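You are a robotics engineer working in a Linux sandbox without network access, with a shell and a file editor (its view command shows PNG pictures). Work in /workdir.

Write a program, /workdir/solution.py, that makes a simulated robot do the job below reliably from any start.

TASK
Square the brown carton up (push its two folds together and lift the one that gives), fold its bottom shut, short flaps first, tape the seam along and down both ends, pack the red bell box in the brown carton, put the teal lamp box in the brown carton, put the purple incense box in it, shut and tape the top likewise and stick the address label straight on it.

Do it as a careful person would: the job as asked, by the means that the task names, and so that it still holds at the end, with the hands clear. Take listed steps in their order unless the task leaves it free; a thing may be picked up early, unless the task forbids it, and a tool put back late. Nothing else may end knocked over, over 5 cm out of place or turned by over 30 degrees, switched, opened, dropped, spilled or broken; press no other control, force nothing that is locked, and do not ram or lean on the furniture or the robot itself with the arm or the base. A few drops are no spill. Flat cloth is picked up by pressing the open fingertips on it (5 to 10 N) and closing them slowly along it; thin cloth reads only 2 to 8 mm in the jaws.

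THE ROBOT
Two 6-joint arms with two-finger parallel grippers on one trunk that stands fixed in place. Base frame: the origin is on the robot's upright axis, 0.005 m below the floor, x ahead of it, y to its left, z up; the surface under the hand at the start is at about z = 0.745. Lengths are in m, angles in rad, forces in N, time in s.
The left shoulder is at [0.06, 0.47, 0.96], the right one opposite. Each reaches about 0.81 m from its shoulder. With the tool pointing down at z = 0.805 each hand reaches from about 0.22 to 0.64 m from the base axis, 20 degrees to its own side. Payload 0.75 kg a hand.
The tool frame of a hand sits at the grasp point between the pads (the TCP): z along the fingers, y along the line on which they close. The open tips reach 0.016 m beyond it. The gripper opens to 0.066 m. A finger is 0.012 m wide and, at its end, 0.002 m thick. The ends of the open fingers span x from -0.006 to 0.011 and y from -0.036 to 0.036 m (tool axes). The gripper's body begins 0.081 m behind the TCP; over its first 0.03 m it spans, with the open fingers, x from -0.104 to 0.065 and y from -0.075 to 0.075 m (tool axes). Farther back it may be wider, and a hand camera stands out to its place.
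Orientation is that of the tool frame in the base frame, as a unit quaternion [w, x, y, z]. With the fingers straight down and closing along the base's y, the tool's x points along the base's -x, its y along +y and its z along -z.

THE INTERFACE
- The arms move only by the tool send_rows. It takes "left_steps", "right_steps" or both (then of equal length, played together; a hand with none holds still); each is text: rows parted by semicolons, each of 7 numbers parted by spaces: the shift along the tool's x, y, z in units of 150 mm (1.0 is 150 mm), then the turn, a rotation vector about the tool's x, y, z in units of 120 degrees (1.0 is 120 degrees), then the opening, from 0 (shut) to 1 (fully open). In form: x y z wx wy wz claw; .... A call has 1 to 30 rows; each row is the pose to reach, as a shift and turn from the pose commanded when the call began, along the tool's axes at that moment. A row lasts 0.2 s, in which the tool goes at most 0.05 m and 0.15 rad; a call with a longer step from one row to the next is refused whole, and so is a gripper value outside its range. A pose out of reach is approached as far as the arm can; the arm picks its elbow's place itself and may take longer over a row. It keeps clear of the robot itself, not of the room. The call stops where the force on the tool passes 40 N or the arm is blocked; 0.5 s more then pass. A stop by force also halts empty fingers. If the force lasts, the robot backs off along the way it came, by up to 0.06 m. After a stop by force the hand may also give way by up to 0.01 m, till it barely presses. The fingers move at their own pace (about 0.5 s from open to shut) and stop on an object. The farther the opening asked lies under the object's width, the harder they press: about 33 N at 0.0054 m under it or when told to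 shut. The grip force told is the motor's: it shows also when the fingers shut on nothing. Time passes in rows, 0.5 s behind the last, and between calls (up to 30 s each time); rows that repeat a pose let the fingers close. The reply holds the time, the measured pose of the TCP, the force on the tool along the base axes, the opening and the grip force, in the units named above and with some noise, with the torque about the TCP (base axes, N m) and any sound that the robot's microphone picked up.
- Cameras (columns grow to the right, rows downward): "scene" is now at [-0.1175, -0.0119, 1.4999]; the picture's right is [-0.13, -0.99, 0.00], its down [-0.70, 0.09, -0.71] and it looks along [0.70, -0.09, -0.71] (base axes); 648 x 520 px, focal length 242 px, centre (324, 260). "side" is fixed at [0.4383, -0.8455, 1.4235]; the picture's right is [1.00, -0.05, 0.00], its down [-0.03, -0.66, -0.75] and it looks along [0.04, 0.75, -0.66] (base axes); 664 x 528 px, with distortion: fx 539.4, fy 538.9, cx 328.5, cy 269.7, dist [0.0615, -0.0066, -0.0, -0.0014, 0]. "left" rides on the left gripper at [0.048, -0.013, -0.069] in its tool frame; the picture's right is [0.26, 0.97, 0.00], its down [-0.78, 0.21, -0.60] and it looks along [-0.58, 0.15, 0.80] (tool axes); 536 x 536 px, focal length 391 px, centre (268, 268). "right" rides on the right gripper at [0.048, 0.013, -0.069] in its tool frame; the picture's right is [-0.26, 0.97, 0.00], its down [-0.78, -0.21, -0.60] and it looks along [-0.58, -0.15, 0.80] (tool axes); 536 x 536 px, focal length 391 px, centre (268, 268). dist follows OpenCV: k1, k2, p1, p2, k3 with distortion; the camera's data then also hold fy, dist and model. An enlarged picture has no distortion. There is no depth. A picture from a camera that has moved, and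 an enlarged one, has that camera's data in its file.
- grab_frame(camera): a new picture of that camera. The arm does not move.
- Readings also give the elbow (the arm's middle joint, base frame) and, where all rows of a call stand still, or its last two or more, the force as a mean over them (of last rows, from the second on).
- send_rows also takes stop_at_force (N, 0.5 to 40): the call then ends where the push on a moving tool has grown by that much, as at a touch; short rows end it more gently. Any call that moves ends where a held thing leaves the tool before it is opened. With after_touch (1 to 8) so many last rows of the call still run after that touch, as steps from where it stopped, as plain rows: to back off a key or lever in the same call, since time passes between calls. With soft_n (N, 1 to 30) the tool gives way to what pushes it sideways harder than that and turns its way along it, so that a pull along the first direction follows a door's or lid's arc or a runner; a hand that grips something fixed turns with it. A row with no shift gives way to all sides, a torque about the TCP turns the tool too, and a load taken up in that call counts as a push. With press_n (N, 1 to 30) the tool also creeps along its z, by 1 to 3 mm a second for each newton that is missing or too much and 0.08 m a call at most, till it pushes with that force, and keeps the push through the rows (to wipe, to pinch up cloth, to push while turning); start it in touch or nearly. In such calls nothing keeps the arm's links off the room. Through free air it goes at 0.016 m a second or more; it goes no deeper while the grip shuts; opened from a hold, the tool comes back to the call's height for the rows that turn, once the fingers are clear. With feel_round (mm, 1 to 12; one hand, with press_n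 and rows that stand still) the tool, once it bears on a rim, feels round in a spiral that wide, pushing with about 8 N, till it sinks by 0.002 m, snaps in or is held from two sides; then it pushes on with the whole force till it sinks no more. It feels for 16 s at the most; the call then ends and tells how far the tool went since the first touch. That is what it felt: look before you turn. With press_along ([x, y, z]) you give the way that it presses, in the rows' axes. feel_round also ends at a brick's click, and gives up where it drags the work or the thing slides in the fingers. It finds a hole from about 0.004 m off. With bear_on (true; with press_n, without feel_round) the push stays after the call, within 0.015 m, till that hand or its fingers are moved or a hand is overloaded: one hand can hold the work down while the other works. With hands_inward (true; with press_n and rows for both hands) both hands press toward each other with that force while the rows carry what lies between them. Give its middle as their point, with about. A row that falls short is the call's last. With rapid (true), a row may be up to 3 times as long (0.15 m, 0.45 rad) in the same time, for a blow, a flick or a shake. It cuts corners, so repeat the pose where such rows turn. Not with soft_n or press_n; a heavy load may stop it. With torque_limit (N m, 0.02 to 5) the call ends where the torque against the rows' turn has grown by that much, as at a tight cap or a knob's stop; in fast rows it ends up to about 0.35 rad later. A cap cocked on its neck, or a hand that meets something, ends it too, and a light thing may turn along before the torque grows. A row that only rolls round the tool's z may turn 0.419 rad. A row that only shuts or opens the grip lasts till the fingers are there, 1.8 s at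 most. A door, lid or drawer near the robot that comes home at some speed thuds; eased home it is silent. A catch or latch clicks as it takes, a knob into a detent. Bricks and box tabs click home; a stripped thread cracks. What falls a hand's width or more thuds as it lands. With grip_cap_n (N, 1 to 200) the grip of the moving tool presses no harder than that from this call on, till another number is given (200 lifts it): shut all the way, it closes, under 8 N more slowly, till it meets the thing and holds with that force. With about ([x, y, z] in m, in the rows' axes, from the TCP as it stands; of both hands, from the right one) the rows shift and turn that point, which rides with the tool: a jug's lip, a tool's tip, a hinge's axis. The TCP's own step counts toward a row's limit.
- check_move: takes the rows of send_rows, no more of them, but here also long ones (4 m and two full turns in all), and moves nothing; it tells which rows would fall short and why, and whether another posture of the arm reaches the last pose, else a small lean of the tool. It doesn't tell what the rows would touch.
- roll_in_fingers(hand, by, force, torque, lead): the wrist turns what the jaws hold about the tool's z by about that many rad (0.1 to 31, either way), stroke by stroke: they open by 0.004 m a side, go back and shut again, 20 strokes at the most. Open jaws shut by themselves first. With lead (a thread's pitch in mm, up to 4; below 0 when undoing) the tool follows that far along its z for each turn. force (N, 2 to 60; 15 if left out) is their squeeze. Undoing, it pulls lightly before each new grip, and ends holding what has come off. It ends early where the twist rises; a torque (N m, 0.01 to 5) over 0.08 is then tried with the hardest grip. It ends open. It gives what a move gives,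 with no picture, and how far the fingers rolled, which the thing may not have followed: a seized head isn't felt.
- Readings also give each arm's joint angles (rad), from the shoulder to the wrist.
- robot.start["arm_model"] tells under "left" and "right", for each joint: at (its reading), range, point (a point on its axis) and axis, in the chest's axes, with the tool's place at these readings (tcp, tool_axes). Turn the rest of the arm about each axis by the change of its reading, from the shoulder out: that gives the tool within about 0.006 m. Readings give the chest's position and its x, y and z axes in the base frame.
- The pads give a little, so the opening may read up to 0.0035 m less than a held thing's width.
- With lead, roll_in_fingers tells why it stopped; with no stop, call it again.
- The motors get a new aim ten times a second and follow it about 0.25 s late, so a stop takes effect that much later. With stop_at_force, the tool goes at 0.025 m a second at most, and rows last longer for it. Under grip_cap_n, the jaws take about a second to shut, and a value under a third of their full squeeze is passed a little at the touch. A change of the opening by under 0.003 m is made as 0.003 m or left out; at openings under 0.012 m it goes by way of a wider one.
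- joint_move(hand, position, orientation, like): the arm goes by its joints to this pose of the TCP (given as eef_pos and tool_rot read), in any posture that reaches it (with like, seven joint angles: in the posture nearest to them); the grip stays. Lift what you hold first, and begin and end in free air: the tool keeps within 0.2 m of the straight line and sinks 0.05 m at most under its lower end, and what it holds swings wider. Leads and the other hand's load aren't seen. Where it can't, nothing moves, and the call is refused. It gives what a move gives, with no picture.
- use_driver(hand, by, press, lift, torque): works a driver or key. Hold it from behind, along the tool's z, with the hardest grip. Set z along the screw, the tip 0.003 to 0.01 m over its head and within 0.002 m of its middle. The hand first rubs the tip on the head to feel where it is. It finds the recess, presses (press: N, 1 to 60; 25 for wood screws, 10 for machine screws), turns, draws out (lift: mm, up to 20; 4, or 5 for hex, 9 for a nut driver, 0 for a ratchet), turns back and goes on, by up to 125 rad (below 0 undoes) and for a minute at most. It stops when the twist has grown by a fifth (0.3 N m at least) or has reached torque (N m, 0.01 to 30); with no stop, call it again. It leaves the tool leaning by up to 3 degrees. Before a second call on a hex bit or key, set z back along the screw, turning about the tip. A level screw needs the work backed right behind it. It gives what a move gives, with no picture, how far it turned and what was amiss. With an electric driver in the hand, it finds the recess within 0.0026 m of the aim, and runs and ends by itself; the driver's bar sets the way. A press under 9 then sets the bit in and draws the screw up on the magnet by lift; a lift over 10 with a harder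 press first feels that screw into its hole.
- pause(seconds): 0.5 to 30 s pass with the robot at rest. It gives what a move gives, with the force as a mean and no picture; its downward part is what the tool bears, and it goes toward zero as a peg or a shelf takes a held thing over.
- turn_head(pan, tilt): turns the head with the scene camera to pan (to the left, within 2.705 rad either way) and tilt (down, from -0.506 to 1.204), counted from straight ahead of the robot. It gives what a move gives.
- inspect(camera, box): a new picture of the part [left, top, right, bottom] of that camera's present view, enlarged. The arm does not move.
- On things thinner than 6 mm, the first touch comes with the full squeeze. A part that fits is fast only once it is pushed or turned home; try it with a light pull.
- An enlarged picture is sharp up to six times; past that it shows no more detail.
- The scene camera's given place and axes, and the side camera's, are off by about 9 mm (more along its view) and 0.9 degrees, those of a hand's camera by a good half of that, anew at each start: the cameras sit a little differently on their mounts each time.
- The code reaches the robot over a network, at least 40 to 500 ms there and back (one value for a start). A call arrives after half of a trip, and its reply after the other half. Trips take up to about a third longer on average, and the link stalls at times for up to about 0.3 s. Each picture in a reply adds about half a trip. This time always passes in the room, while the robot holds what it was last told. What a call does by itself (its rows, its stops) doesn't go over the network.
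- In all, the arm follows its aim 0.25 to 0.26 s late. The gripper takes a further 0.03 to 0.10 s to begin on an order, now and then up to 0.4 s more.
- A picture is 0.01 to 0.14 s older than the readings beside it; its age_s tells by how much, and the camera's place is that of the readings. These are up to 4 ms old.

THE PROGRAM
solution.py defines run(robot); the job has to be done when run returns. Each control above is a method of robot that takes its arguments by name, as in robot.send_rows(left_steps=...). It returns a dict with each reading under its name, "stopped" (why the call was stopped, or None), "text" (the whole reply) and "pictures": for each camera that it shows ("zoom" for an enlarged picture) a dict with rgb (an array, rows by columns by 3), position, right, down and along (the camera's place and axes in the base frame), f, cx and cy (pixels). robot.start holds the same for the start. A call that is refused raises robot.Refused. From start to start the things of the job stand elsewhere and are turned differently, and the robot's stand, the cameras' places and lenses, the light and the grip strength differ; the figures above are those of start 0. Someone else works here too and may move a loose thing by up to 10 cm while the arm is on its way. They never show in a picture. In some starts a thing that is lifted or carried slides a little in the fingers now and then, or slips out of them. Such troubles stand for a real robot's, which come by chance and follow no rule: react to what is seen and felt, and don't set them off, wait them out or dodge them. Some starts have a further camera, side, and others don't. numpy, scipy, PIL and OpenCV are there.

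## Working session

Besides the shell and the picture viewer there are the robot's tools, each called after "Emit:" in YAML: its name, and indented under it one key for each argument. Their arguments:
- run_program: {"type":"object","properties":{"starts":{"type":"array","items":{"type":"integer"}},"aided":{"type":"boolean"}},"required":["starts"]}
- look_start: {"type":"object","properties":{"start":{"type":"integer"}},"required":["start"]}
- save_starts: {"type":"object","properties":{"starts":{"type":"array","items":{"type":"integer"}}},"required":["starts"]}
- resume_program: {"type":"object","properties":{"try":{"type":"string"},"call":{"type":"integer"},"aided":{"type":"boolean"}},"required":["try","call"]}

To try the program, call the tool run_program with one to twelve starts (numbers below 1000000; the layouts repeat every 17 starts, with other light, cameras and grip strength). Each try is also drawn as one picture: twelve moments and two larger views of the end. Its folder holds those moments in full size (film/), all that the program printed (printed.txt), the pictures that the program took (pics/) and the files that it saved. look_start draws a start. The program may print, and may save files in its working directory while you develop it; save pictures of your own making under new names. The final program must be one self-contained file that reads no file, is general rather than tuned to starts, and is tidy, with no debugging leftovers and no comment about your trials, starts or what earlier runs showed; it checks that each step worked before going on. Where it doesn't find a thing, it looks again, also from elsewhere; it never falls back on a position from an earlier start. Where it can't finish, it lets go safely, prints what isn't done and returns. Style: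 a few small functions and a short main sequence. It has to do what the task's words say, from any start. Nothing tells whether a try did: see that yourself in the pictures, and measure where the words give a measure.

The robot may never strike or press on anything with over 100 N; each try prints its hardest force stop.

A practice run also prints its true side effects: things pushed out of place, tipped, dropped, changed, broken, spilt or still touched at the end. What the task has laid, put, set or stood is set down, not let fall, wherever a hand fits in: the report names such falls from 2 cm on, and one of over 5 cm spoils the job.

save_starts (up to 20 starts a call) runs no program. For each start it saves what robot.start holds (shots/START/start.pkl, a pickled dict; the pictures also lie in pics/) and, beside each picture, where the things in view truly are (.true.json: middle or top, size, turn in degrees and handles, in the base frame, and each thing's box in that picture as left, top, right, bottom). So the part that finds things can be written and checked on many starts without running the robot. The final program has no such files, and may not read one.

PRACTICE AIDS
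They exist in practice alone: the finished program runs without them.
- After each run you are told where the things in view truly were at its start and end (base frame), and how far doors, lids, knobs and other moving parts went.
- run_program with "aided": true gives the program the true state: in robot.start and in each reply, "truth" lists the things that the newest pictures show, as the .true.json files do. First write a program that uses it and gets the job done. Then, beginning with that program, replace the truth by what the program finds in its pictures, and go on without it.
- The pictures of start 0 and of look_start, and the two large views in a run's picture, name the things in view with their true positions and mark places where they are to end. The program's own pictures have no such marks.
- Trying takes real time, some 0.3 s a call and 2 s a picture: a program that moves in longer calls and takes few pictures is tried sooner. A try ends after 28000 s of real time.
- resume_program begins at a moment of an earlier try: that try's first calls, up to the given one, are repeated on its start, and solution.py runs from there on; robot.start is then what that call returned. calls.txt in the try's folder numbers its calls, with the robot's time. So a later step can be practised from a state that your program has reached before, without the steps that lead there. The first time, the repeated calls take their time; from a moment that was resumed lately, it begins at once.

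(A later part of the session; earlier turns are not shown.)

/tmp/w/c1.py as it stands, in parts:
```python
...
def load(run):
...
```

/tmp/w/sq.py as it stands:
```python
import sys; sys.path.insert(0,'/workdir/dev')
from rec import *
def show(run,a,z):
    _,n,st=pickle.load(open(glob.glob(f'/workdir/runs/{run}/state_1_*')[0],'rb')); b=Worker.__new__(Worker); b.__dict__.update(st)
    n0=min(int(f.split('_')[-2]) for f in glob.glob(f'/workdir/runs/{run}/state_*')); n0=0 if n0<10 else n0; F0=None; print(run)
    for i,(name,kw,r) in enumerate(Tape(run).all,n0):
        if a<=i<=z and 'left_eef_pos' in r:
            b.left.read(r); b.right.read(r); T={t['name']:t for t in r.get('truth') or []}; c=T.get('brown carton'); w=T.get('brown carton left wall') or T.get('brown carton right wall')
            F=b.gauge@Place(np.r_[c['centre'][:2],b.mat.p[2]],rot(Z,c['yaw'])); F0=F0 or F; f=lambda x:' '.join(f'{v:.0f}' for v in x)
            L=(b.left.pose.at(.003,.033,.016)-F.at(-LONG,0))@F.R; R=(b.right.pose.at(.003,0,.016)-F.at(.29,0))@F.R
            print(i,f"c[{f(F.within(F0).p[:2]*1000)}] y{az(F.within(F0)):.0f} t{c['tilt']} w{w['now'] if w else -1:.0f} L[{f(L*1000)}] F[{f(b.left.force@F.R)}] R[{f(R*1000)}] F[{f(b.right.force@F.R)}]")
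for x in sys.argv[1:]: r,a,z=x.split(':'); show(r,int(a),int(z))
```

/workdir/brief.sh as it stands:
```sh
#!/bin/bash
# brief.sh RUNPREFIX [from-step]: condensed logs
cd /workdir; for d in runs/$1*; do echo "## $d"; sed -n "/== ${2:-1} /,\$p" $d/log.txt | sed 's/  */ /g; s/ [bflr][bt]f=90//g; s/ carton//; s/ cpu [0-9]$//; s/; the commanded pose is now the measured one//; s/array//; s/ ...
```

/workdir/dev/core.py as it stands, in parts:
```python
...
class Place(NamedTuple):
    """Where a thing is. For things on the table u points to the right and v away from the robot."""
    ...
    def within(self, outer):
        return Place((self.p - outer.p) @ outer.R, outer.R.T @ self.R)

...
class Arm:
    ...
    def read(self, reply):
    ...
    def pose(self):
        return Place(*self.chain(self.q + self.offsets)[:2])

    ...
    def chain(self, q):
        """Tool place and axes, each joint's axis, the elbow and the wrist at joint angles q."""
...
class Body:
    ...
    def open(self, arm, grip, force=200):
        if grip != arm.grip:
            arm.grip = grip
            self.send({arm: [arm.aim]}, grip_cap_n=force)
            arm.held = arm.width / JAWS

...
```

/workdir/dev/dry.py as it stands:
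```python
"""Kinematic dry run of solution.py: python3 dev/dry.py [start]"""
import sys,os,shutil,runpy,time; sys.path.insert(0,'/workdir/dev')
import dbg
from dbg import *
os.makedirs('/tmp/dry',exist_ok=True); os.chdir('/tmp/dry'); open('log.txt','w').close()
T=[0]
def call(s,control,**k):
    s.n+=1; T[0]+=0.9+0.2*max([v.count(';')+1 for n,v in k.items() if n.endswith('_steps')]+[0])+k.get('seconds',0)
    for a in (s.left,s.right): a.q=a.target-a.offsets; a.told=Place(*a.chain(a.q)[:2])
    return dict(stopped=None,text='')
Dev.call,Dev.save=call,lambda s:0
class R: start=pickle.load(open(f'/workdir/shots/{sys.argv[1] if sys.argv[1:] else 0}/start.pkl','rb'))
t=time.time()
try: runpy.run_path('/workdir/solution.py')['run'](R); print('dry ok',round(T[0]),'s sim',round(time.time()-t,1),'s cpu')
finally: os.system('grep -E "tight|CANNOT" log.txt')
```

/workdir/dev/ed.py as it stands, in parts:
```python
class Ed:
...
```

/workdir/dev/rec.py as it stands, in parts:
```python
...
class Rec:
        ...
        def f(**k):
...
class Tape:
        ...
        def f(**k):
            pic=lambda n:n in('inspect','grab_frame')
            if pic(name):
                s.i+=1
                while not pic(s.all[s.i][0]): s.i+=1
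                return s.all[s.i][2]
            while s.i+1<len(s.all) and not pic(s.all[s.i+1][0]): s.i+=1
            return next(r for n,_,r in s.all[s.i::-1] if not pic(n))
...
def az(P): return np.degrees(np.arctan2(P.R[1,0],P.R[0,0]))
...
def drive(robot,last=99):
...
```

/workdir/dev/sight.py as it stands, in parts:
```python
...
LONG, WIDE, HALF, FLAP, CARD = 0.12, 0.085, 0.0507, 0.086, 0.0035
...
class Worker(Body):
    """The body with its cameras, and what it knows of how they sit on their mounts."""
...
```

```bash
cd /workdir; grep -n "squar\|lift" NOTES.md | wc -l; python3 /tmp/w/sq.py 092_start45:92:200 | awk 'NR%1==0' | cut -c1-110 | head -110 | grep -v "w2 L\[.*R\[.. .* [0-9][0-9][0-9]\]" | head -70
```

```text
11
092_start45
92 c[0 0] y0 t0 w-1 L[-399 -165 401] F[-1 4 2] R[-72 158 395] F[1 0 1]
93 c[0 0] y0 t0 w2 L[-399 -165 401] F[-1 4 2] R[-204 0 51] F[-3 1 5]
94 c[0 0] y0 t0 w2 L[-399 -165 401] F[-1 3 1] R[-204 -1 49] F[-0 1 4]
95 c[21 4] y-1 t0 w2 L[-417 -178 401] F[-1 3 2] R[-200 -1 51] F[3 -2 -8]
97 c[21 4] y-1 t0 w2 L[-417 -178 401] F[-0 3 2] R[-200 -0 52] F[-1 1 -6]
98 c[21 4] y-1 t0 w2 L[-417 -178 401] F[-2 3 2] R[15 -19 43] F[-7 6 -4]
99 c[21 4] y-1 t0 w2 L[-417 -178 402] F[-1 4 2] R[16 -18 43] F[-7 7 -5]
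100 c[21 4] y-1 t0 w2 L[-25 -17 76] F[-8 -17 1] R[16 -19 43] F[-7 7 -4]
101 c[21 4] y-1 t0 w2 L[-5 -20 41] F[-10 -17 2] R[16 -19 43] F[-7 7 -4]
102 c[21 4] y-1 t0 w2 L[-5 -20 41] F[-10 -18 3] R[16 -19 43] F[-7 7 -5]
104 c[21 4] y-1 t0 w2 L[-5 -22 1] F[-4 -7 8] R[16 -19 2] F[-2 4 5]
105 c[7 9] y-1 t2 w5 L[0 -22 1] F[3 18 -2] R[7 -20 23] F[12 -1 -11]
106 c[19 12] y-1 t2 w10 L[-0 -22 2] F[-2 13 -3] R[4 -21 42] F[-2 7 -8]
107 c[37 24] y-1 t1 w2 L[0 -35 2] F[-8 -5 9] R[-5 -34 61] F[-6 6 -6]
108 c[64 23] y-1 t1 w2 L[0 -35 2] F[-10 -10 10] R[-17 -35 79] F[-7 7 -6]
109 c[82 25] y-1 t1 w2 L[0 -34 2] F[-12 -19 10] R[-23 -39 96] F[-1 -3 -10]
110 c[107 19] y1 t1 w2 L[-27 -31 2] F[8 18 -8] R[-119 -43 150] F[8 -6 -3]
111 c[107 19] y1 t1 w2 L[-33 -31 2] F[7 17 -10] R[-203 -40 123] F[8 -6 2]
112 c[107 19] y1 t1 w2 L[-33 -31 2] F[8 17 -8] R[-203 -40 123] F[7 -6 -0]
113 c[107 19] y1 t1 w2 L[-33 -31 2] F[8 17 -9] R[-42 -45 162] F[-7 8 0]
114 c[107 19] y1 t1 w2 L[-36 -30 85] F[6 14 -6] R[-37 -46 241] F[-1 0 -7]
115 c[107 19] y1 t1 w2 L[-508 -180 396] F[-2 9 4] R[-37 -46 242] F[-0 1 -8]
116 c[107 19] y1 t1 w2 L[-509 -181 395] F[-2 10 6] R[-37 -46 242] F[-1 -0 -8]
118 c[107 19] y1 t1 w2 L[-509 -181 395] F[-3 11 5] R[-37 -46 242] F[-2 -1 -8]
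119 c[107 19] y1 t1 w2 L[-509 -181 395] F[-2 10 4] R[-203 1 50] F[8 -6 4]
120 c[107 19] y1 t1 w2 L[-509 -181 395] F[-2 10 6] R[-204 1 49] F[7 -6 3]
121 c[18 21] y1 t0 w2 L[-419 -184 395] F[-2 9 5] R[-201 -4 40] F[2 -2 -8]
122 c[18 21] y1 t0 w2 L[-419 -184 395] F[-1 10 6] R[-200 -3 51] F[2 -2 -9]
124 c[18 21] y1 t0 w2 L[-419 -184 395] F[-2 9 6] R[-204 -1 49] F[10 -6 1]
125 c[18 21] y1 t0 w2 L[-419 -184 395] F[-2 10 6] R[-204 -1 49] F[11 -6 1]
126 c[22 21] y1 t0 w2 L[-423 -184 395] F[-2 10 6] R[-203 -1 51] F[2 -1 -8]
128 c[22 21] y1 t0 w2 L[-423 -184 395] F[-2 11 6] R[-204 -1 52] F[-1 1 -5]
129 c[22 21] y1 t0 w2 L[-423 -184 395] F[-1 10 5] R[15 -19 45] F[-6 8 -4]
130 c[22 21] y1 t0 w2 L[-423 -184 395] F[-1 11 4] R[15 -19 45] F[-7 7 -4]
131 c[22 21] y1 t0 w2 L[-71 3 118] F[-8 -18 -1] R[15 -19 45] F[-6 8 -4]
132 c[22 21] y1 t0 w2 L[-5 -21 42] F[-12 -20 1] R[15 -19 45] F[-7 7 -4]
133 c[22 21] y1 t0 w2 L[-4 -20 41] F[-11 -19 2] R[15 -19 45] F[-6 7 -5]
135 c[22 21] y1 t0 w2 L[-5 -23 1] F[1 2 6] R[17 -20 4] F[-2 2 6]
136 c[6 25] y1 t1 w5 L[0 -22 1] F[3 22 -3] R[6 -20 24] F[13 -1 -10]
137 c[20 26] y1 t3 w6 L[0 -22 1] F[-1 15 -2] R[4 -21 43] F[4 6 -8]
138 c[35 28] y1 t3 w12 L[0 -21 2] F[-13 -6 12] R[-0 -22 59] F[0 8 -6]
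139 c[53 30] y1 t5 w12 L[1 -20 2] F[-18 -17 11] R[-3 -26 78] F[1 9 -5]
140 c[70 33] y0 t8 w12 L[1 -21 2] F[-19 -16 12] R[-5 -26 95] F[7 -2 -8]
141 c[86 35] y4 t4 w2 L[-71 -24 1] F[-11 -19 4] R[-68 -43 10] F[-0 -3 28]
142 c[89 29] y6 t3 w2 L[-79 -10 3] F[15 22 -4] R[-68 -40 10] F[-14 3 10]
143 c[96 20] y8 t2 w2 L[-90 8 85] F[-0 -2 -7] R[-63 -46 82] F[-0 -2 -9]
144 c[96 20] y8 t2 w2 L[-436 -29 352] F[2 13 3] R[-62 -46 83] F[-0 -2 -10]
145 c[96 20] y8 t2 w2 L[-513 -104 395] F[-0 11 5] R[-62 -46 83] F[-0 -2 -9]
146 c[96 20] y8 t2 w2 L[-515 -104 395] F[0 10 4] R[-62 -46 83] F[-1 -2 -10]
148 c[96 20] y8 t2 w2 L[-515 -104 395] F[0 8 2] R[-62 -45 83] F[0 -2 -7]
149 c[96 20] y8 t2 w2 L[-515 -104 395] F[0 8 3] R[-204 -2 50] F[7 -7 3]
150 c[96 20] y8 t2 w2 L[-515 -104 395] F[0 9 3] R[-205 -2 49] F[7 -7 3]
151 c[15 12] y8 t0 w2 L[-434 -108 395] F[1 8 3] R[-201 -6 51] F[2 -3 -8]
153 c[15 12] y8 t0 w2 L[-434 -108 395] F[0 8 2] R[-205 -2 50] F[10 -9 1]
154 c[15 12] y8 t0 w2 L[-434 -108 395] F[1 8 4] R[-204 -2 49] F[9 -7 0]
155 c[20 10] y8 t0 w2 L[-438 -105 395] F[0 9 4] R[-204 -2 51] F[2 -2 -8]
157 c[20 10] y8 t0 w2 L[-438 -105 395] F[1 8 3] R[-205 -2 52] F[-1 1 -6]
158 c[20 10] y8 t0 w2 L[-438 -105 395] F[-0 9 2] R[14 -21 45] F[-5 9 -4]
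159 c[20 10] y8 t0 w2 L[-438 -105 395] F[-0 9 3] R[14 -22 45] F[-5 10 -4]
160 c[20 10] y8 t0 w2 L[-5 -20 42] F[-12 -14 1] R[14 -22 45] F[-5 9 -4]
161 c[20 10] y8 t0 w2 L[-4 -20 42] F[-2 -5 4] R[14 -22 45] F[-5 9 -5]
163 c[20 10] y8 t0 w2 L[-5 -22 2] F[3 2 6] R[16 -22 5] F[-1 3 4]
164 c[6 13] y7 t3 w2 L[0 -23 1] F[5 16 -2] R[7 -19 24] F[12 -2 -10]
165 c[18 16] y7 t5 w2 L[1 -23 2] F[1 11 -5] R[5 -20 42] F[2 9 -8]
166 c[32 16] y8 t7 w2 L[1 -16 2] F[-13 -6 12] R[3 -23 58] F[4 9 -6]
167 c[47 25] y11 t10 w2 L[2 -13 2] F[-11 0 11] R[-0 -47 77] F[4 2 -7]
168 c[83 29] y14 t0 w2 L[0 -14 2] F[-10 -13 8] R[-33 -59 95] F[-0 -2 -9]
169 c[84 30] y14 t2 w2 L[-74 -10 1] F[-14 -14 3] R[-71 -55 9] F[-0 -5 34]
170 c[88 27] y16 t2 w2 L[-80 1 4] F[15 16 -5] R[-70 -55 10] F[-9 8 9]
```

View /workdir/start0/pics/000_side.png

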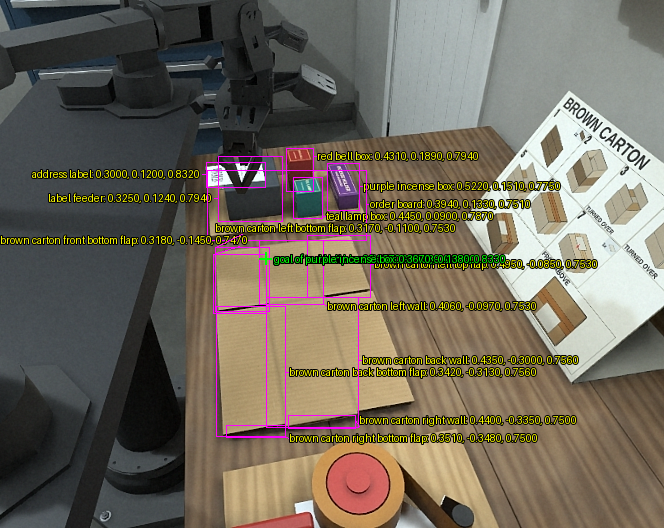

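```bash
cd /workdir; cat dev/ed.py; python3 - <<'E'
import sys; sys.path.insert(0,'dev')
from ed import Ed
with Ed('stages') as e:
    e("brace = 0.4 * max(0, force - 12) * mat.u - min(0.3 * force, 2) * Z","brace = np.interp(force, (5, 30), (0, 30)) * mat.u - min(0.3 * force, 2) * Z")
    e("forces = np.interp(angles, (0, 2, 4, 20, 36, 60), (5, 0.8 * force, force, force, 14, 3))","forces = np.interp(angles, (0, 2, 4, 8, 20, 36, 60), (5, 0.8 * force, force, force, 0.85 * force, 12, 3))")
    e("for force in (19, 23, 19, 23, 27):","for force in (18, 21, 18, 21, 24):")
E
cat > solution.py <<'E'
import sys; sys.path.insert(0,'/workdir/dev')
from rec import *
def run(robot): drive(robot,1)
E
cat > /tmp/w/sq.py <<'E'
import sys; sys.path.insert(0,'/workdir/dev')
from rec import *
def show(run):
    _,n,st=pickle.load(open(glob.glob(f'/workdir/runs/{run}/state_1_*')[0],'rb')); b=Worker.__new__(Worker); b.__dict__.update(st)
    n0=min(int(f.split('_')[-2]) for f in glob.glob(f'/workdir/runs/{run}/state_*')); n0=0 if n0<10 else n0; F0=None; print(run)
    where={int(l.split()[0]):l.split()[2] for l in open(f'/workdir/runs/{run}/trace.txt')}
    for i,(name,kw,r) in enumerate(Tape(run).all,n0):
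        if i>=n and 'left_eef_pos' in r:
            b.left.read(r); b.right.read(r); T={t['name']:t for t in r.get('truth') or []}; c=T.get('brown carton'); w=T.get('brown carton left wall') or T.get('brown carton right wall')
            if not c: continue
            F=b.gauge@Place(np.r_[c['centre'][:2],b.mat.p[2]],rot(Z,c['yaw'])); F0=F0 or F; f=lambda x:' '.join(f'{v:.0f}' for v in x)
            L=(b.left.pose.at(.003,.033,.016)-F.at(-LONG,0))@F.R; R=(b.right.pose.at(.003,0,.016)-F.at(.29,0))@F.R
            if where.get(i,'').startswith('lead'): print(i,f"c[{f(F.within(F0).p[:2]*1000)}] y{az(F.within(F0)):.0f} t{c['tilt']} w{w['now'] if w else -1:.0f} L[{f(L*1000)}] F[{f(b.left.force@F.R)}] R[{f(R*1000)}] F[{f(b.right.force@F.R)}]",'STOP' if r['stopped'] else '')
for x in sys.argv[1:]:
    for d in sorted(glob.glob(f'/workdir/runs/{x}*')): show(os.path.basename(d))
E
```

```text
class Ed:
    def __init__(s,name): s.path=f'/workdir/dev/{name}.py'; s.s=open(s.path).read()
    def __enter__(s): return s
    def __exit__(s,t,*a):
        if not t: open(s.path,'w').write(s.s)
    def __call__(s,a,b):
        assert a in s.s,a
        s.s=s.s.replace(a,b)
    def span(s,a,b,new):
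        i=s.s.index(a); j=s.s.index(b,i+1) if b else len(s.s); s.s=s.s[:i]+new+s.s[j:]
```

Emit:
resume_program:
  try: "092_start45"
  call: 92
  aided: true

```text
start 45: the program ran to its end; ended at 276 s after 18 calls; force stops 1, the hardest at 58 N; side effects: carton back is still touched; carton back bottom is still touched; picture: runs/093_start45/film.png
truly, at the start (base frame, m): brown carton middle [0.415, -0.123, 0.747], turned -114.0 degrees; red bell box middle [0.55, 0.154, 0.795], turned -104.0 degrees; brown carton inside top [0.374, -0.105, 0.834], turned -114.0 degrees; teal lamp box middle [0.526, 0.057, 0.788], turned -104.0 degrees; purple incense box middle [0.62, 0.085, 0.776], turned -104.0 degrees; address label middle [0.402, 0.139, 0.833], turned -104.0 degrees; red tape gun middle [0.333, -0.532, 0.787], turned -15.0 degrees; tape gun board middle [0.351, -0.54, 0.752], turned -103.0 degrees; brown carton right top flap middle [0.414, -0.347, 0.75], turned to -0.0 degrees (shut 90.0, open 0.0); brown carton back top flap middle [0.432, -0.316, 0.757], turned to 0.0 degrees (shut 90.0, open 0.0); brown carton back wall middle [0.346, -0.278, 0.757], turned to 178.0 degrees (shut 90.0, open 0.0); brown carton back bottom flap middle [0.26, -0.24, 0.757], turned to 0.0 degrees (shut 90.0, open 0.0); brown carton front top flap middle [0.5, -0.161, 0.747], turned to 0.0 degrees (shut 90.0, open 0.0)
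truly, at the end (base frame, m): brown carton middle [0.39, -0.183, 0.75], turned -109.0 degrees; red bell box middle [0.55, 0.154, 0.795], turned -104.0 degrees; brown carton inside top [0.348, -0.167, 0.836], turned -109.0 degrees; teal lamp box middle [0.526, 0.057, 0.788], turned -104.0 degrees; purple incense box middle [0.62, 0.085, 0.776], turned -104.0 degrees; address label middle [0.402, 0.139, 0.833], turned -104.0 degrees; brown carton right bottom flap middle [0.238, -0.348, 0.755], turned to 0.1 degrees (shut 90.0, open 0.0); brown carton back wall middle [0.334, -0.344, 0.762], turned to 178.0 degrees (shut 90.0, open 0.0); brown carton back bottom flap middle [0.246, -0.313, 0.761], turned to 0.3 degrees (shut 90.0, open 0.0); brown carton left wall middle [0.401, -0.15, 0.756], turned to 2.0 degrees (shut 90.0, open 0.0); brown carton left bottom flap middle [0.316, -0.121, 0.756], turned to -0.7 degrees (shut 90.0, open 0.0); brown carton left top flap middle [0.486, -0.179, 0.756], turned to 0.1 degrees (shut 90.0, open 0.0); brown carton back top flap middle [0.423, -0.374, 0.763], turned to -0.2 degrees (shut 90.0, open 0.0); brown carton front bottom flap middle [0.301, -0.153, 0.75], turned to 0.7 degrees (shut 90.0, open 0.0); red tape gun middle [0.332, -0.536, 0.787], turned -18.0 degrees; tape gun board middle [0.351, -0.54, 0.752], turned -103.0 degrees
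truly, parts that move: brown carton right top flap turns from 90 (shut) to 0 (open) degrees: -0 at the start, -0 to 0.6 on the way, 0.5 at the end; brown carton back top flap turns from 90 (shut) to 0 (open) degrees: 0 at the start, -0.2 to 0 on the way, -0.2 at the end; brown carton back wall turns from 90 (shut) to 0 (open) degrees: 178 at the start, 172.8 to 178 on the way, 178 at the end; brown carton back bottom flap turns from 90 (shut) to 0 (open) degrees: 0 at the start, 0 to 4.6 on the way, 0.3 at the end; brown carton front top flap turns from 90 (shut) to 0 (open) degrees: 0 at the start, 0 to 0 on the way, -0 at the end; brown carton left wall turns from 90 (shut) to 0 (open) degrees: 2 at the start, 2 to 7.2 on the way, 2 at the end; brown carton left bottom flap turns from 90 (shut) to 0 (open) degrees: 0 at the start, -3.9 to 0 on the way, -0.7 at the end; brown carton front bottom flap turns from 90 (shut) to 0 (open) degrees: 0 at the start, 0 to 4.5 on the way, 0.7 at the end
```

```bash
cd /workdir; ./brief.sh 093; python3 /tmp/w/sq.py 093; ls runs/093_start45/film runs/093_start45/pics | tr '\n' ' '
```

```text
## runs/093_start45
== 1 square call 92 t=232
 chose push_open [np.float64(0.025062422108404703), 0.1, 16, 15] room 8
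[96] lying [0.83] m[-3 3] -1 2.3 err[-1 1] -0 0
[103] lying [0.86] m[0 0] -0 2.5 err[-1 1] -0 0
[108] push_open:133: stopped in row 17 (right hand): the force on the tool passed its limit at 58 N (the readings are from after the stop)
FAILED Failed('a hand was stopped on its way') check:288 < recover:466 < send:458 < follow:429 < move:413 < together:419 < push_open:133 < best:320 < square:145 [0.39, -0
093_start45
105 c[16 5] y-1 t0 w7 L[-0 -23 1] F[-5 21 -4] R[6 -22 20] F[23 -1 -13] 
106 c[26 10] y-1 t6 w4 L[-0 -22 5] F[-8 18 -1] R[5 -26 38] F[3 7 -14] 
107 c[68 1] y5 t1 w3 L[-0 -18 2] F[-2 1 6] R[-35 -41 59] F[-6 8 -6] 
runs/093_start45/film: 00_0s.png 01_15s.png 02_41s.png 03_58s.png 04_83s.png 05_97s.png 06_129s.png 07_145s.png 08_182s.png 09_212s.png 10_250s.png 11_276s.png  runs/093_start45/pics: 121_zoom.json 121_zoom.png 129_zoom.json 129_zoom.png 
```

View /workdir/runs/093_start45/film.png

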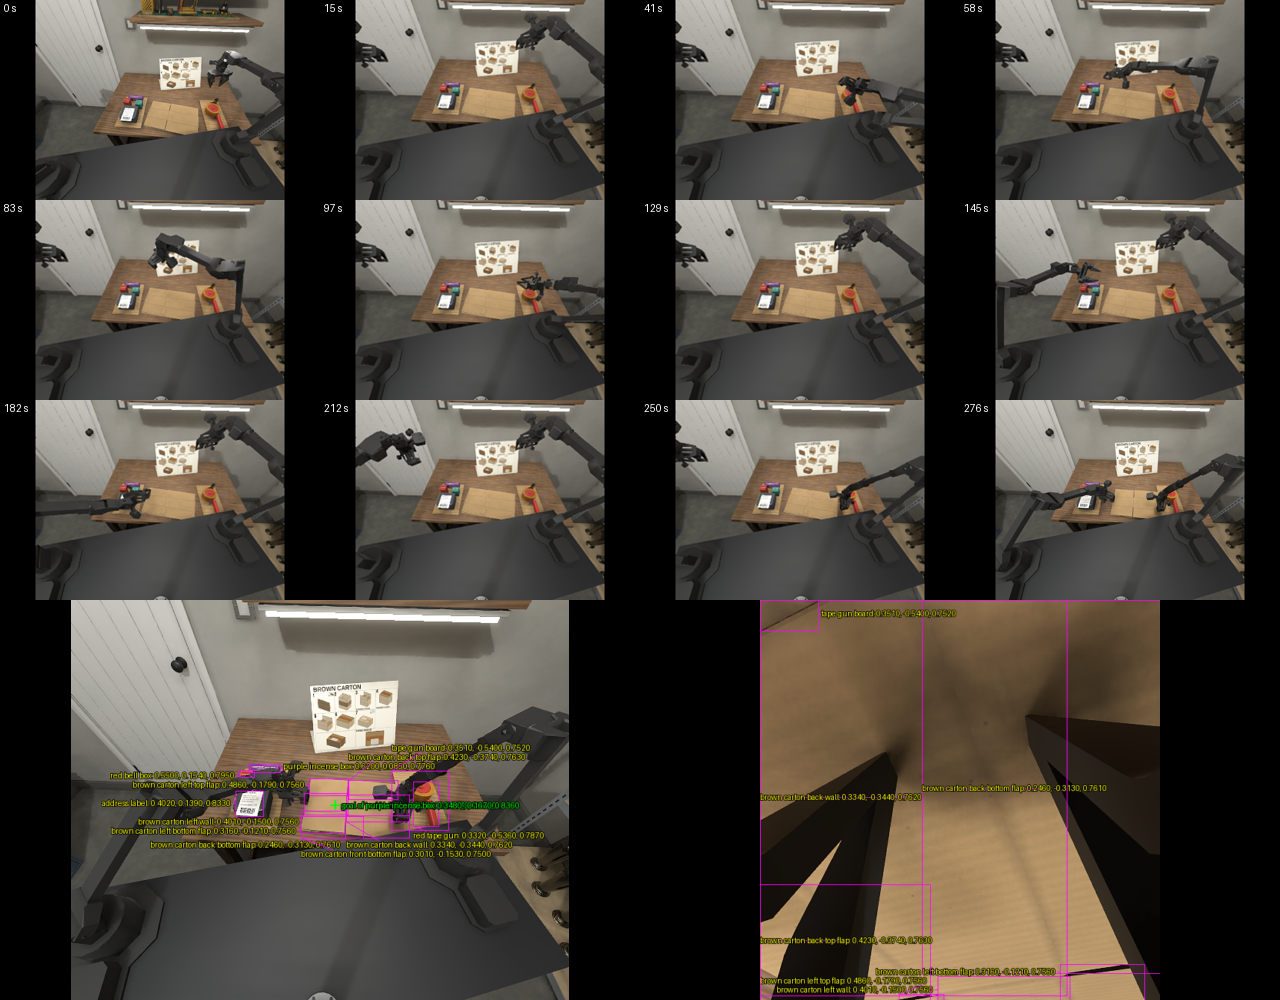

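```bash
cd /workdir; cat > /tmp/w/tq.py <<'E'
import sys; sys.path.insert(0,'/workdir/dev')
from rec import *
def show(run,a,z):
    _,n,st=pickle.load(open(glob.glob(f'/workdir/runs/{run}/state_1_*')[0],'rb')); b=Worker.__new__(Worker); b.__dict__.update(st)
    n0=min(int(f.split('_')[-2]) for f in glob.glob(f'/workdir/runs/{run}/state_*')); n0=0 if n0<10 else n0; print(run); q0={}
    for i,(name,kw,r) in enumerate(Tape(run).all,n0):
        if 'left_eef_pos' in r:
            out=[]
            for arm in b.arms:
                old=arm.q; arm.read(r); p,R,axes,el,wr=arm.chain(arm.q); J=np.cross(axes,p-np.array([arm.shoulder,arm.shoulder,el,wr,wr,wr]))
                tau=J@arm.force+axes@r[arm.name+'_ft_torque']; lev=J@(-arm.side*b.mat.u)
                out.append(' '.join(f"{j}:{tau[j]/lev[j]:.0f}{'<' if (arm.q-old)[j]*lev[j]>0 else '>'}" for j in range(5) if abs(lev[j])>.07)+(' lev'+str(lev.round(2)) if i==a else ''))
            if a<=i<=z: print(i,' | '.join(out))
for x in sys.argv[1:]: r,a,z=x.split(':'); show(r,int(a),int(z))
E
python3 /tmp/w/tq.py 093_start45:104:107 092_start45:104:107 092_start45:135:140; python3 /tmp/w/sq.py 092_start3 092_start40 | cut -c1-100;  python3 /tmp/w/sq.py 092_start45 | tail -7
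```

```text
093_start45
104 0:2> 1:-37< 2:-18< 3:1> lev[ 0.54  0.09  0.14  0.14  0.06 -0.  ] | 0:3> 1:-14< 2:-8< 4:-4> lev[-0.16  0.13  0.32 -0.05  0.13 -0.  ]
105 0:17< 1:-2> 2:-24< 3:16> | 0:23> 1:44> 2:28> 4:21<
106 0:18< 1:-17> 2:-25< 3:16> | 0:11< 1:22> 2:2< 3:6< 4:-6<
107 0:2> 1:-45< 2:-13< 3:-1> | 0:-1< 1:-4> 2:-12< 3:0> 4:-17<
092_start45
104 0:-0> 1:-32< 2:2< 3:0> lev[0.54 0.09 0.14 0.14 0.06 0.  ] | 0:1> 1:-13< 2:-7< 4:-4> lev[-0.16  0.13  0.32 -0.05  0.13 -0.  ]
105 0:7< 1:-14> 2:-29< 3:9> | 0:12> 1:32> 2:18> 4:12<
106 0:9< 1:6> 2:-14< 3:7> | 0:6< 1:6> 2:-5< 3:3> 4:-11<
107 0:5< 1:-58< 2:-6< 3:6> | 0:-1< 1:-1> 2:-10< 3:0> 4:-15<
092_start45
135 0:0> 1:-44< 2:-18< 3:-1> lev[ 0.56  0.09  0.13  0.14  0.07 -0.  ] | 0:-1< 1:-13< 2:-6< 4:-2> lev[-0.19  0.11  0.28 -0.06  0.12 -0.  ]
136 0:10< 1:-21> 2:-37< 3:8> | 0:13> 1:34> 2:18> 4:13<
137 0:10< 1:-11> 2:-23< 3:9> | 0:9< 1:13> 2:-1< 3:7> 4:-7<
138 0:9< 1:-70< 2:-5> 3:10> | 0:6< 1:4> 2:-7< 3:6> 4:-13<
139 0:7< 2:24> 3:13> | 0:8< 2:-11< 3:6< 4:-17<
140 0:8< 2:17> 3:15> | 0:7< 2:18> 3:5> 4:7<
092_start35
96 c[-14 4] y0 t0 w9 L[-0 -20 3] F[3 8 -1] R[7 -23 23] F[13 -3 -9] 
97 c[-1 5] y0 t0 w16 L[0 -20 3] F[-9 -0 8] R[3 -24 41] F[6 10 -7] 
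98 c[16 7] y-1 t0 w22 L[0 -21 3] F[-19 -10 14] R[-3 -22 57] F[6 5 -7] 
99 c[39 7] y-1 t0 w30 L[0 -21 3] F[-16 -11 12] R[-13 -21 79] F[3 7 -4] 
100 c[62 5] y0 t0 w37 L[0 -18 2] F[-14 -8 11] R[-25 -25 97] F[5 -3 -7] 
101 c[77 5] y0 t0 w70 L[-22 -17 8] F[2 10 -4] R[-102 -22 157] F[15 -13 11] 
102 c[119 -3] y0 t2 w123 L[-72 -12 3] F[1 6 -7] R[-232 -16 125] F[13 -8 4] 
092_start36
101 c[-16 3] y-1 t0 w9 L[1 -20 1] F[11 11 -1] R[7 -20 23] F[13 3 -5] 
102 c[-4 7] y-1 t0 w16 L[2 -20 2] F[-1 6 -3] R[3 -21 41] F[10 -3 -6] 
103 c[13 7] y-1 t0 w23 L[2 -20 2] F[1 6 -1] R[-4 -20 60] F[10 -2 -4] 
104 c[35 9] y-1 t0 w30 L[1 -19 2] F[-7 2 14] R[-13 -22 79] F[7 -2 -4] 
105 c[58 11] y-2 t0 w38 L[1 -21 2] F[-23 -12 14] R[-25 -20 97] F[5 -2 -4] 
106 c[77 5] y-1 t0 w69 L[-20 -18 8] F[4 7 -6] R[-99 -22 155] F[7 -3 -5] 
107 c[122 -1] y0 t3 w123 L[-73 -12 4] F[2 4 -8] R[-233 -17 125] F[6 4 9] 
092_start40
101 c[7 4] y1 t1 w9 L[0 -18 5] F[12 13 -1] R[7 -24 20] F[18 -3 -8] 
102 c[19 7] y0 t2 w15 L[1 -20 8] F[-6 3 1] R[4 -21 38] F[8 6 -7] 
103 c[33 8] y0 t0 w20 L[1 -18 2] F[-25 -13 12] R[-1 -22 55] F[6 5 -6] 
104 c[56 10] y0 t0 w28 L[1 -19 1] F[-22 -12 11] R[-12 -22 77] F[6 -0 -8] 
105 c[80 10] y0 t0 w35 L[1 -18 1] F[-21 -15 12] R[-23 -21 96] F[4 -1 -6] 
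106 c[92 8] y0 t0 w66 L[-14 -19 11] F[4 10 -2] R[-92 -19 155] F[14 -14 8] 
107 c[138 -3] y0 t2 w123 L[-71 -9 3] F[2 8 -7] R[-232 -9 126] F[5 3 8] 
191 c[7 11] y16 t2 w5 L[-0 -21 1] F[6 13 -3] R[7 -24 23] F[15 -2 -9] 
192 c[20 16] y16 t0 w15 L[-0 -21 3] F[-5 4 0] R[2 -25 41] F[7 9 -7] 
193 c[35 22] y15 t0 w21 L[0 -22 1] F[-24 -15 10] R[-3 -22 58] F[6 4 -6] 
194 c[58 22] y16 t0 w28 L[1 -13 1] F[-21 -16 10] R[-12 -22 77] F[5 -3 -7] 
195 c[80 29] y16 t0 w35 L[1 -14 1] F[-19 -16 9] R[-23 -22 95] F[5 -2 -6] 
196 c[91 34] y16 t0 w66 L[-16 -16 12] F[5 13 -2] R[-93 -22 154] F[16 -11 10] 
197 c[140 36] y16 t3 w124 L[-74 -4 5] F[1 10 -6] R[-233 -11 124] F[6 3 9] 
```

```bash
cd /workdir; cat dev/plan.py; cat /tmp/w/dry.py; cat /tmp/w/m1.py
```

```text
"""Offline rehearsal on the 17 layouts (practice only)."""
import sys,time,traceback,json,glob; sys.path.insert(0,'/workdir/dev')
from rec import *
def truth(s):
    T={}
    for f in glob.glob(f'/workdir/shots/{s}/pics/*.true.json'):
        d=json.load(open(f)); d=d if isinstance(d,list) else d.get('things',d)
        for t in d: T[t['name']]=t
    return T
def world(s):
    T=truth(s); o=T.get('red bell box') or T['teal lamp box']; R=rot(Z,o['yaw'])
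    B=Place(np.array(o['centre'])-R@[-0.05 if 'red' in o['name'] else 0.05,0.044,o['size'][2]/2+0.012],R)
    b=Worker.__new__(Worker); Body.__init__(b,type('R',(),dict(start=pickle.load(open(f'/workdir/shots/{s}/start.pkl','rb'))))); b.robot=None
    c=T['brown carton']; b.mat=Place(np.r_[c['centre'][:2],B.p[2]],rot(Z,c['yaw'])); b.board=B; b.lower=OPEN; b.angle=2; g=T.get('red tape gun')
    b.gun=Place(np.ravel(g['handles']),rot(Z,g['yaw'])) if g else B.shifted(b.mat.within(B).p[0]+.445,-.12,.041,90)
    b.blocks.update(table=B.block((-0.5, -0.2, -0.5), (1, 0.6, -0.011)), board=board_shape(B)[0],feeder=B.block((-0.06, -0.155, 0), (0.06, -0.011, 0.087)),beyond=B.block((0.1, 0.36, 0), (0.7, 0.6, 0.35)),**gun_blocks(b.gun))
    for it,c in zip(ITEMS,[(-.05,.044),(.05,.044),(0,.129)]): b.blocks[it],=item_shape(it,B.shifted(*c,BOARD),it.size[2])
    b.seen=bool(g); return b
def saved(run,k):
    _,n,st=pickle.load(open(glob.glob(f'/workdir/runs/{run}/state_{k}_*')[0],'rb')); b=Worker.__new__(Worker); b.angle=2; b.__dict__.update(st); b.robot=None; b.blocks.update(gun_blocks(b.gun) if 'gun' in b.blocks else {}); return b
REC={}
def allow(s,arm,p,R,q):
    tag=where()+arm.name[0]
    r=norm(p-HAND*R[...,2]-arm.shoulder); m=q-arm.offsets; j=np.minimum(m-LOWEST,HIGHEST-m).min(0)
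    d={'far':FARTHEST-.01*arm.weight-r.max(),'near':r.min()-NEAREST,f'q{j.argmin()}':0.1*j.min()-0.003,'jerk':0.1*(0.9-np.abs(np.diff(q,axis=0,prepend=q[:1])).max())}
    bl=arm.balls(q)
    for n,b in s.blocks.items(): d[n if type(n) is str else n.name[:4]]=clearance(bl[0][:,4:],bl[1][4:],[b]).min()
    o=s.other(arm); c,rr=o.balls(o.target[None])
    d['arm']=(norm(bl[0][:,4:,None]-c[0])-bl[1][4:,None]-rr).min()
    for k,v in d.items():
        if v<0.03: s.rec={**s.rec,tag+' '+k:min(s.rec.get(tag+' '+k,1),v)}
    s.room=min(s.room,min(d.values()))
def choose(self,step,options):
    best,widest=None,-9
    for o in options:
        room=self.rehearse(step,o)
        if room>widest: best,widest=o,room
        if widest>.012: break
    return best
def where():
    f=sys._getframe()
    while f and not('stages' in f.f_code.co_filename and f.f_code.co_name[0]!='<' and f.f_code.co_name not in('approach','pick')): f=f.f_back
    return f'{f.f_code.co_name}:{f.f_lineno}' if f else ''

def diag(b,job,cands,top=1,name=None):
    t=time.time(); rooms=[]
    for c in cands:
        rooms.append(b.rehearse(job,c))
        if rooms[-1]>.012: break
    t=time.time()-t; old=Body.allow,Body.choose; Body.allow,Body.choose=allow,choose; out=[]; b.rec={}
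    for c in [cands[i] for i in np.argsort(rooms)[::-1][:top]] if max(rooms)>-.003 else cands[:40]:
        P=c[0] if type(c) is tuple and isinstance(c[0],Place) else c
        tag=f'{P.within(b.board).p[:2].round(3)} az{az(P):.0f} {c[1:] if P is not c else ""}' if isinstance(P,Place) else str(c)
        ds=[]; b.rehearse(lambda d,c:(ds.append(d),job(d,c)),c); r=sorted((round(1000*v),k) for k,v in ds[0].rec.items()) or [(30,'')]; out.append((r[0][0],tag,r))
    out.sort(reverse=True); Body.allow,Body.choose=old
    for o in out[:top]: print('  ',name or job.__name__,f'{sum(r>0 for r in rooms)}/{len(rooms)} {t:.0f}s',o[1],'; '.join(f'{k} {v}' for v,k in o[2][:3] if v<max(6,o[0]+1)))
import sys; sys.path.insert(0,'/workdir/dev')
from plan import *
b=world(0); b.mat=b.mat.shifted(.13,0); b.angle=78; b.park(b.left)
def bottom(d,spot): stand_at(d, spot.shifted(0.02, 0.005)); shear(d, spot); seal(d)
diag(b,bottom,list(spots(b,2*HALF+FLAP)))
import sys; sys.path.insert(0,'/workdir/dev')
from plan import *
for s in eval(sys.argv[1]):
    b=world(s); print(s,end='')
    b.mat=b.mat.shifted(.13,0); b.angle=78; b.park(b.left)
    def bottom(d,spot): stand_at(d, spot.shifted(0.02, 0.005)); shear(d, spot); seal(d)
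    def packing(d,c): d.top=c.shifted(ASIDE,0); d.spot=c; d.lower=SHUT; d.park(d.right); pack(d); seal(d)
    diag(b,bottom,list(spots(b,2*HALF+FLAP))); diag(b,packing,[c for c in spots(b,2*HALF+CARD/2) if has_room(b,c.shifted(ASIDE,0))])
```

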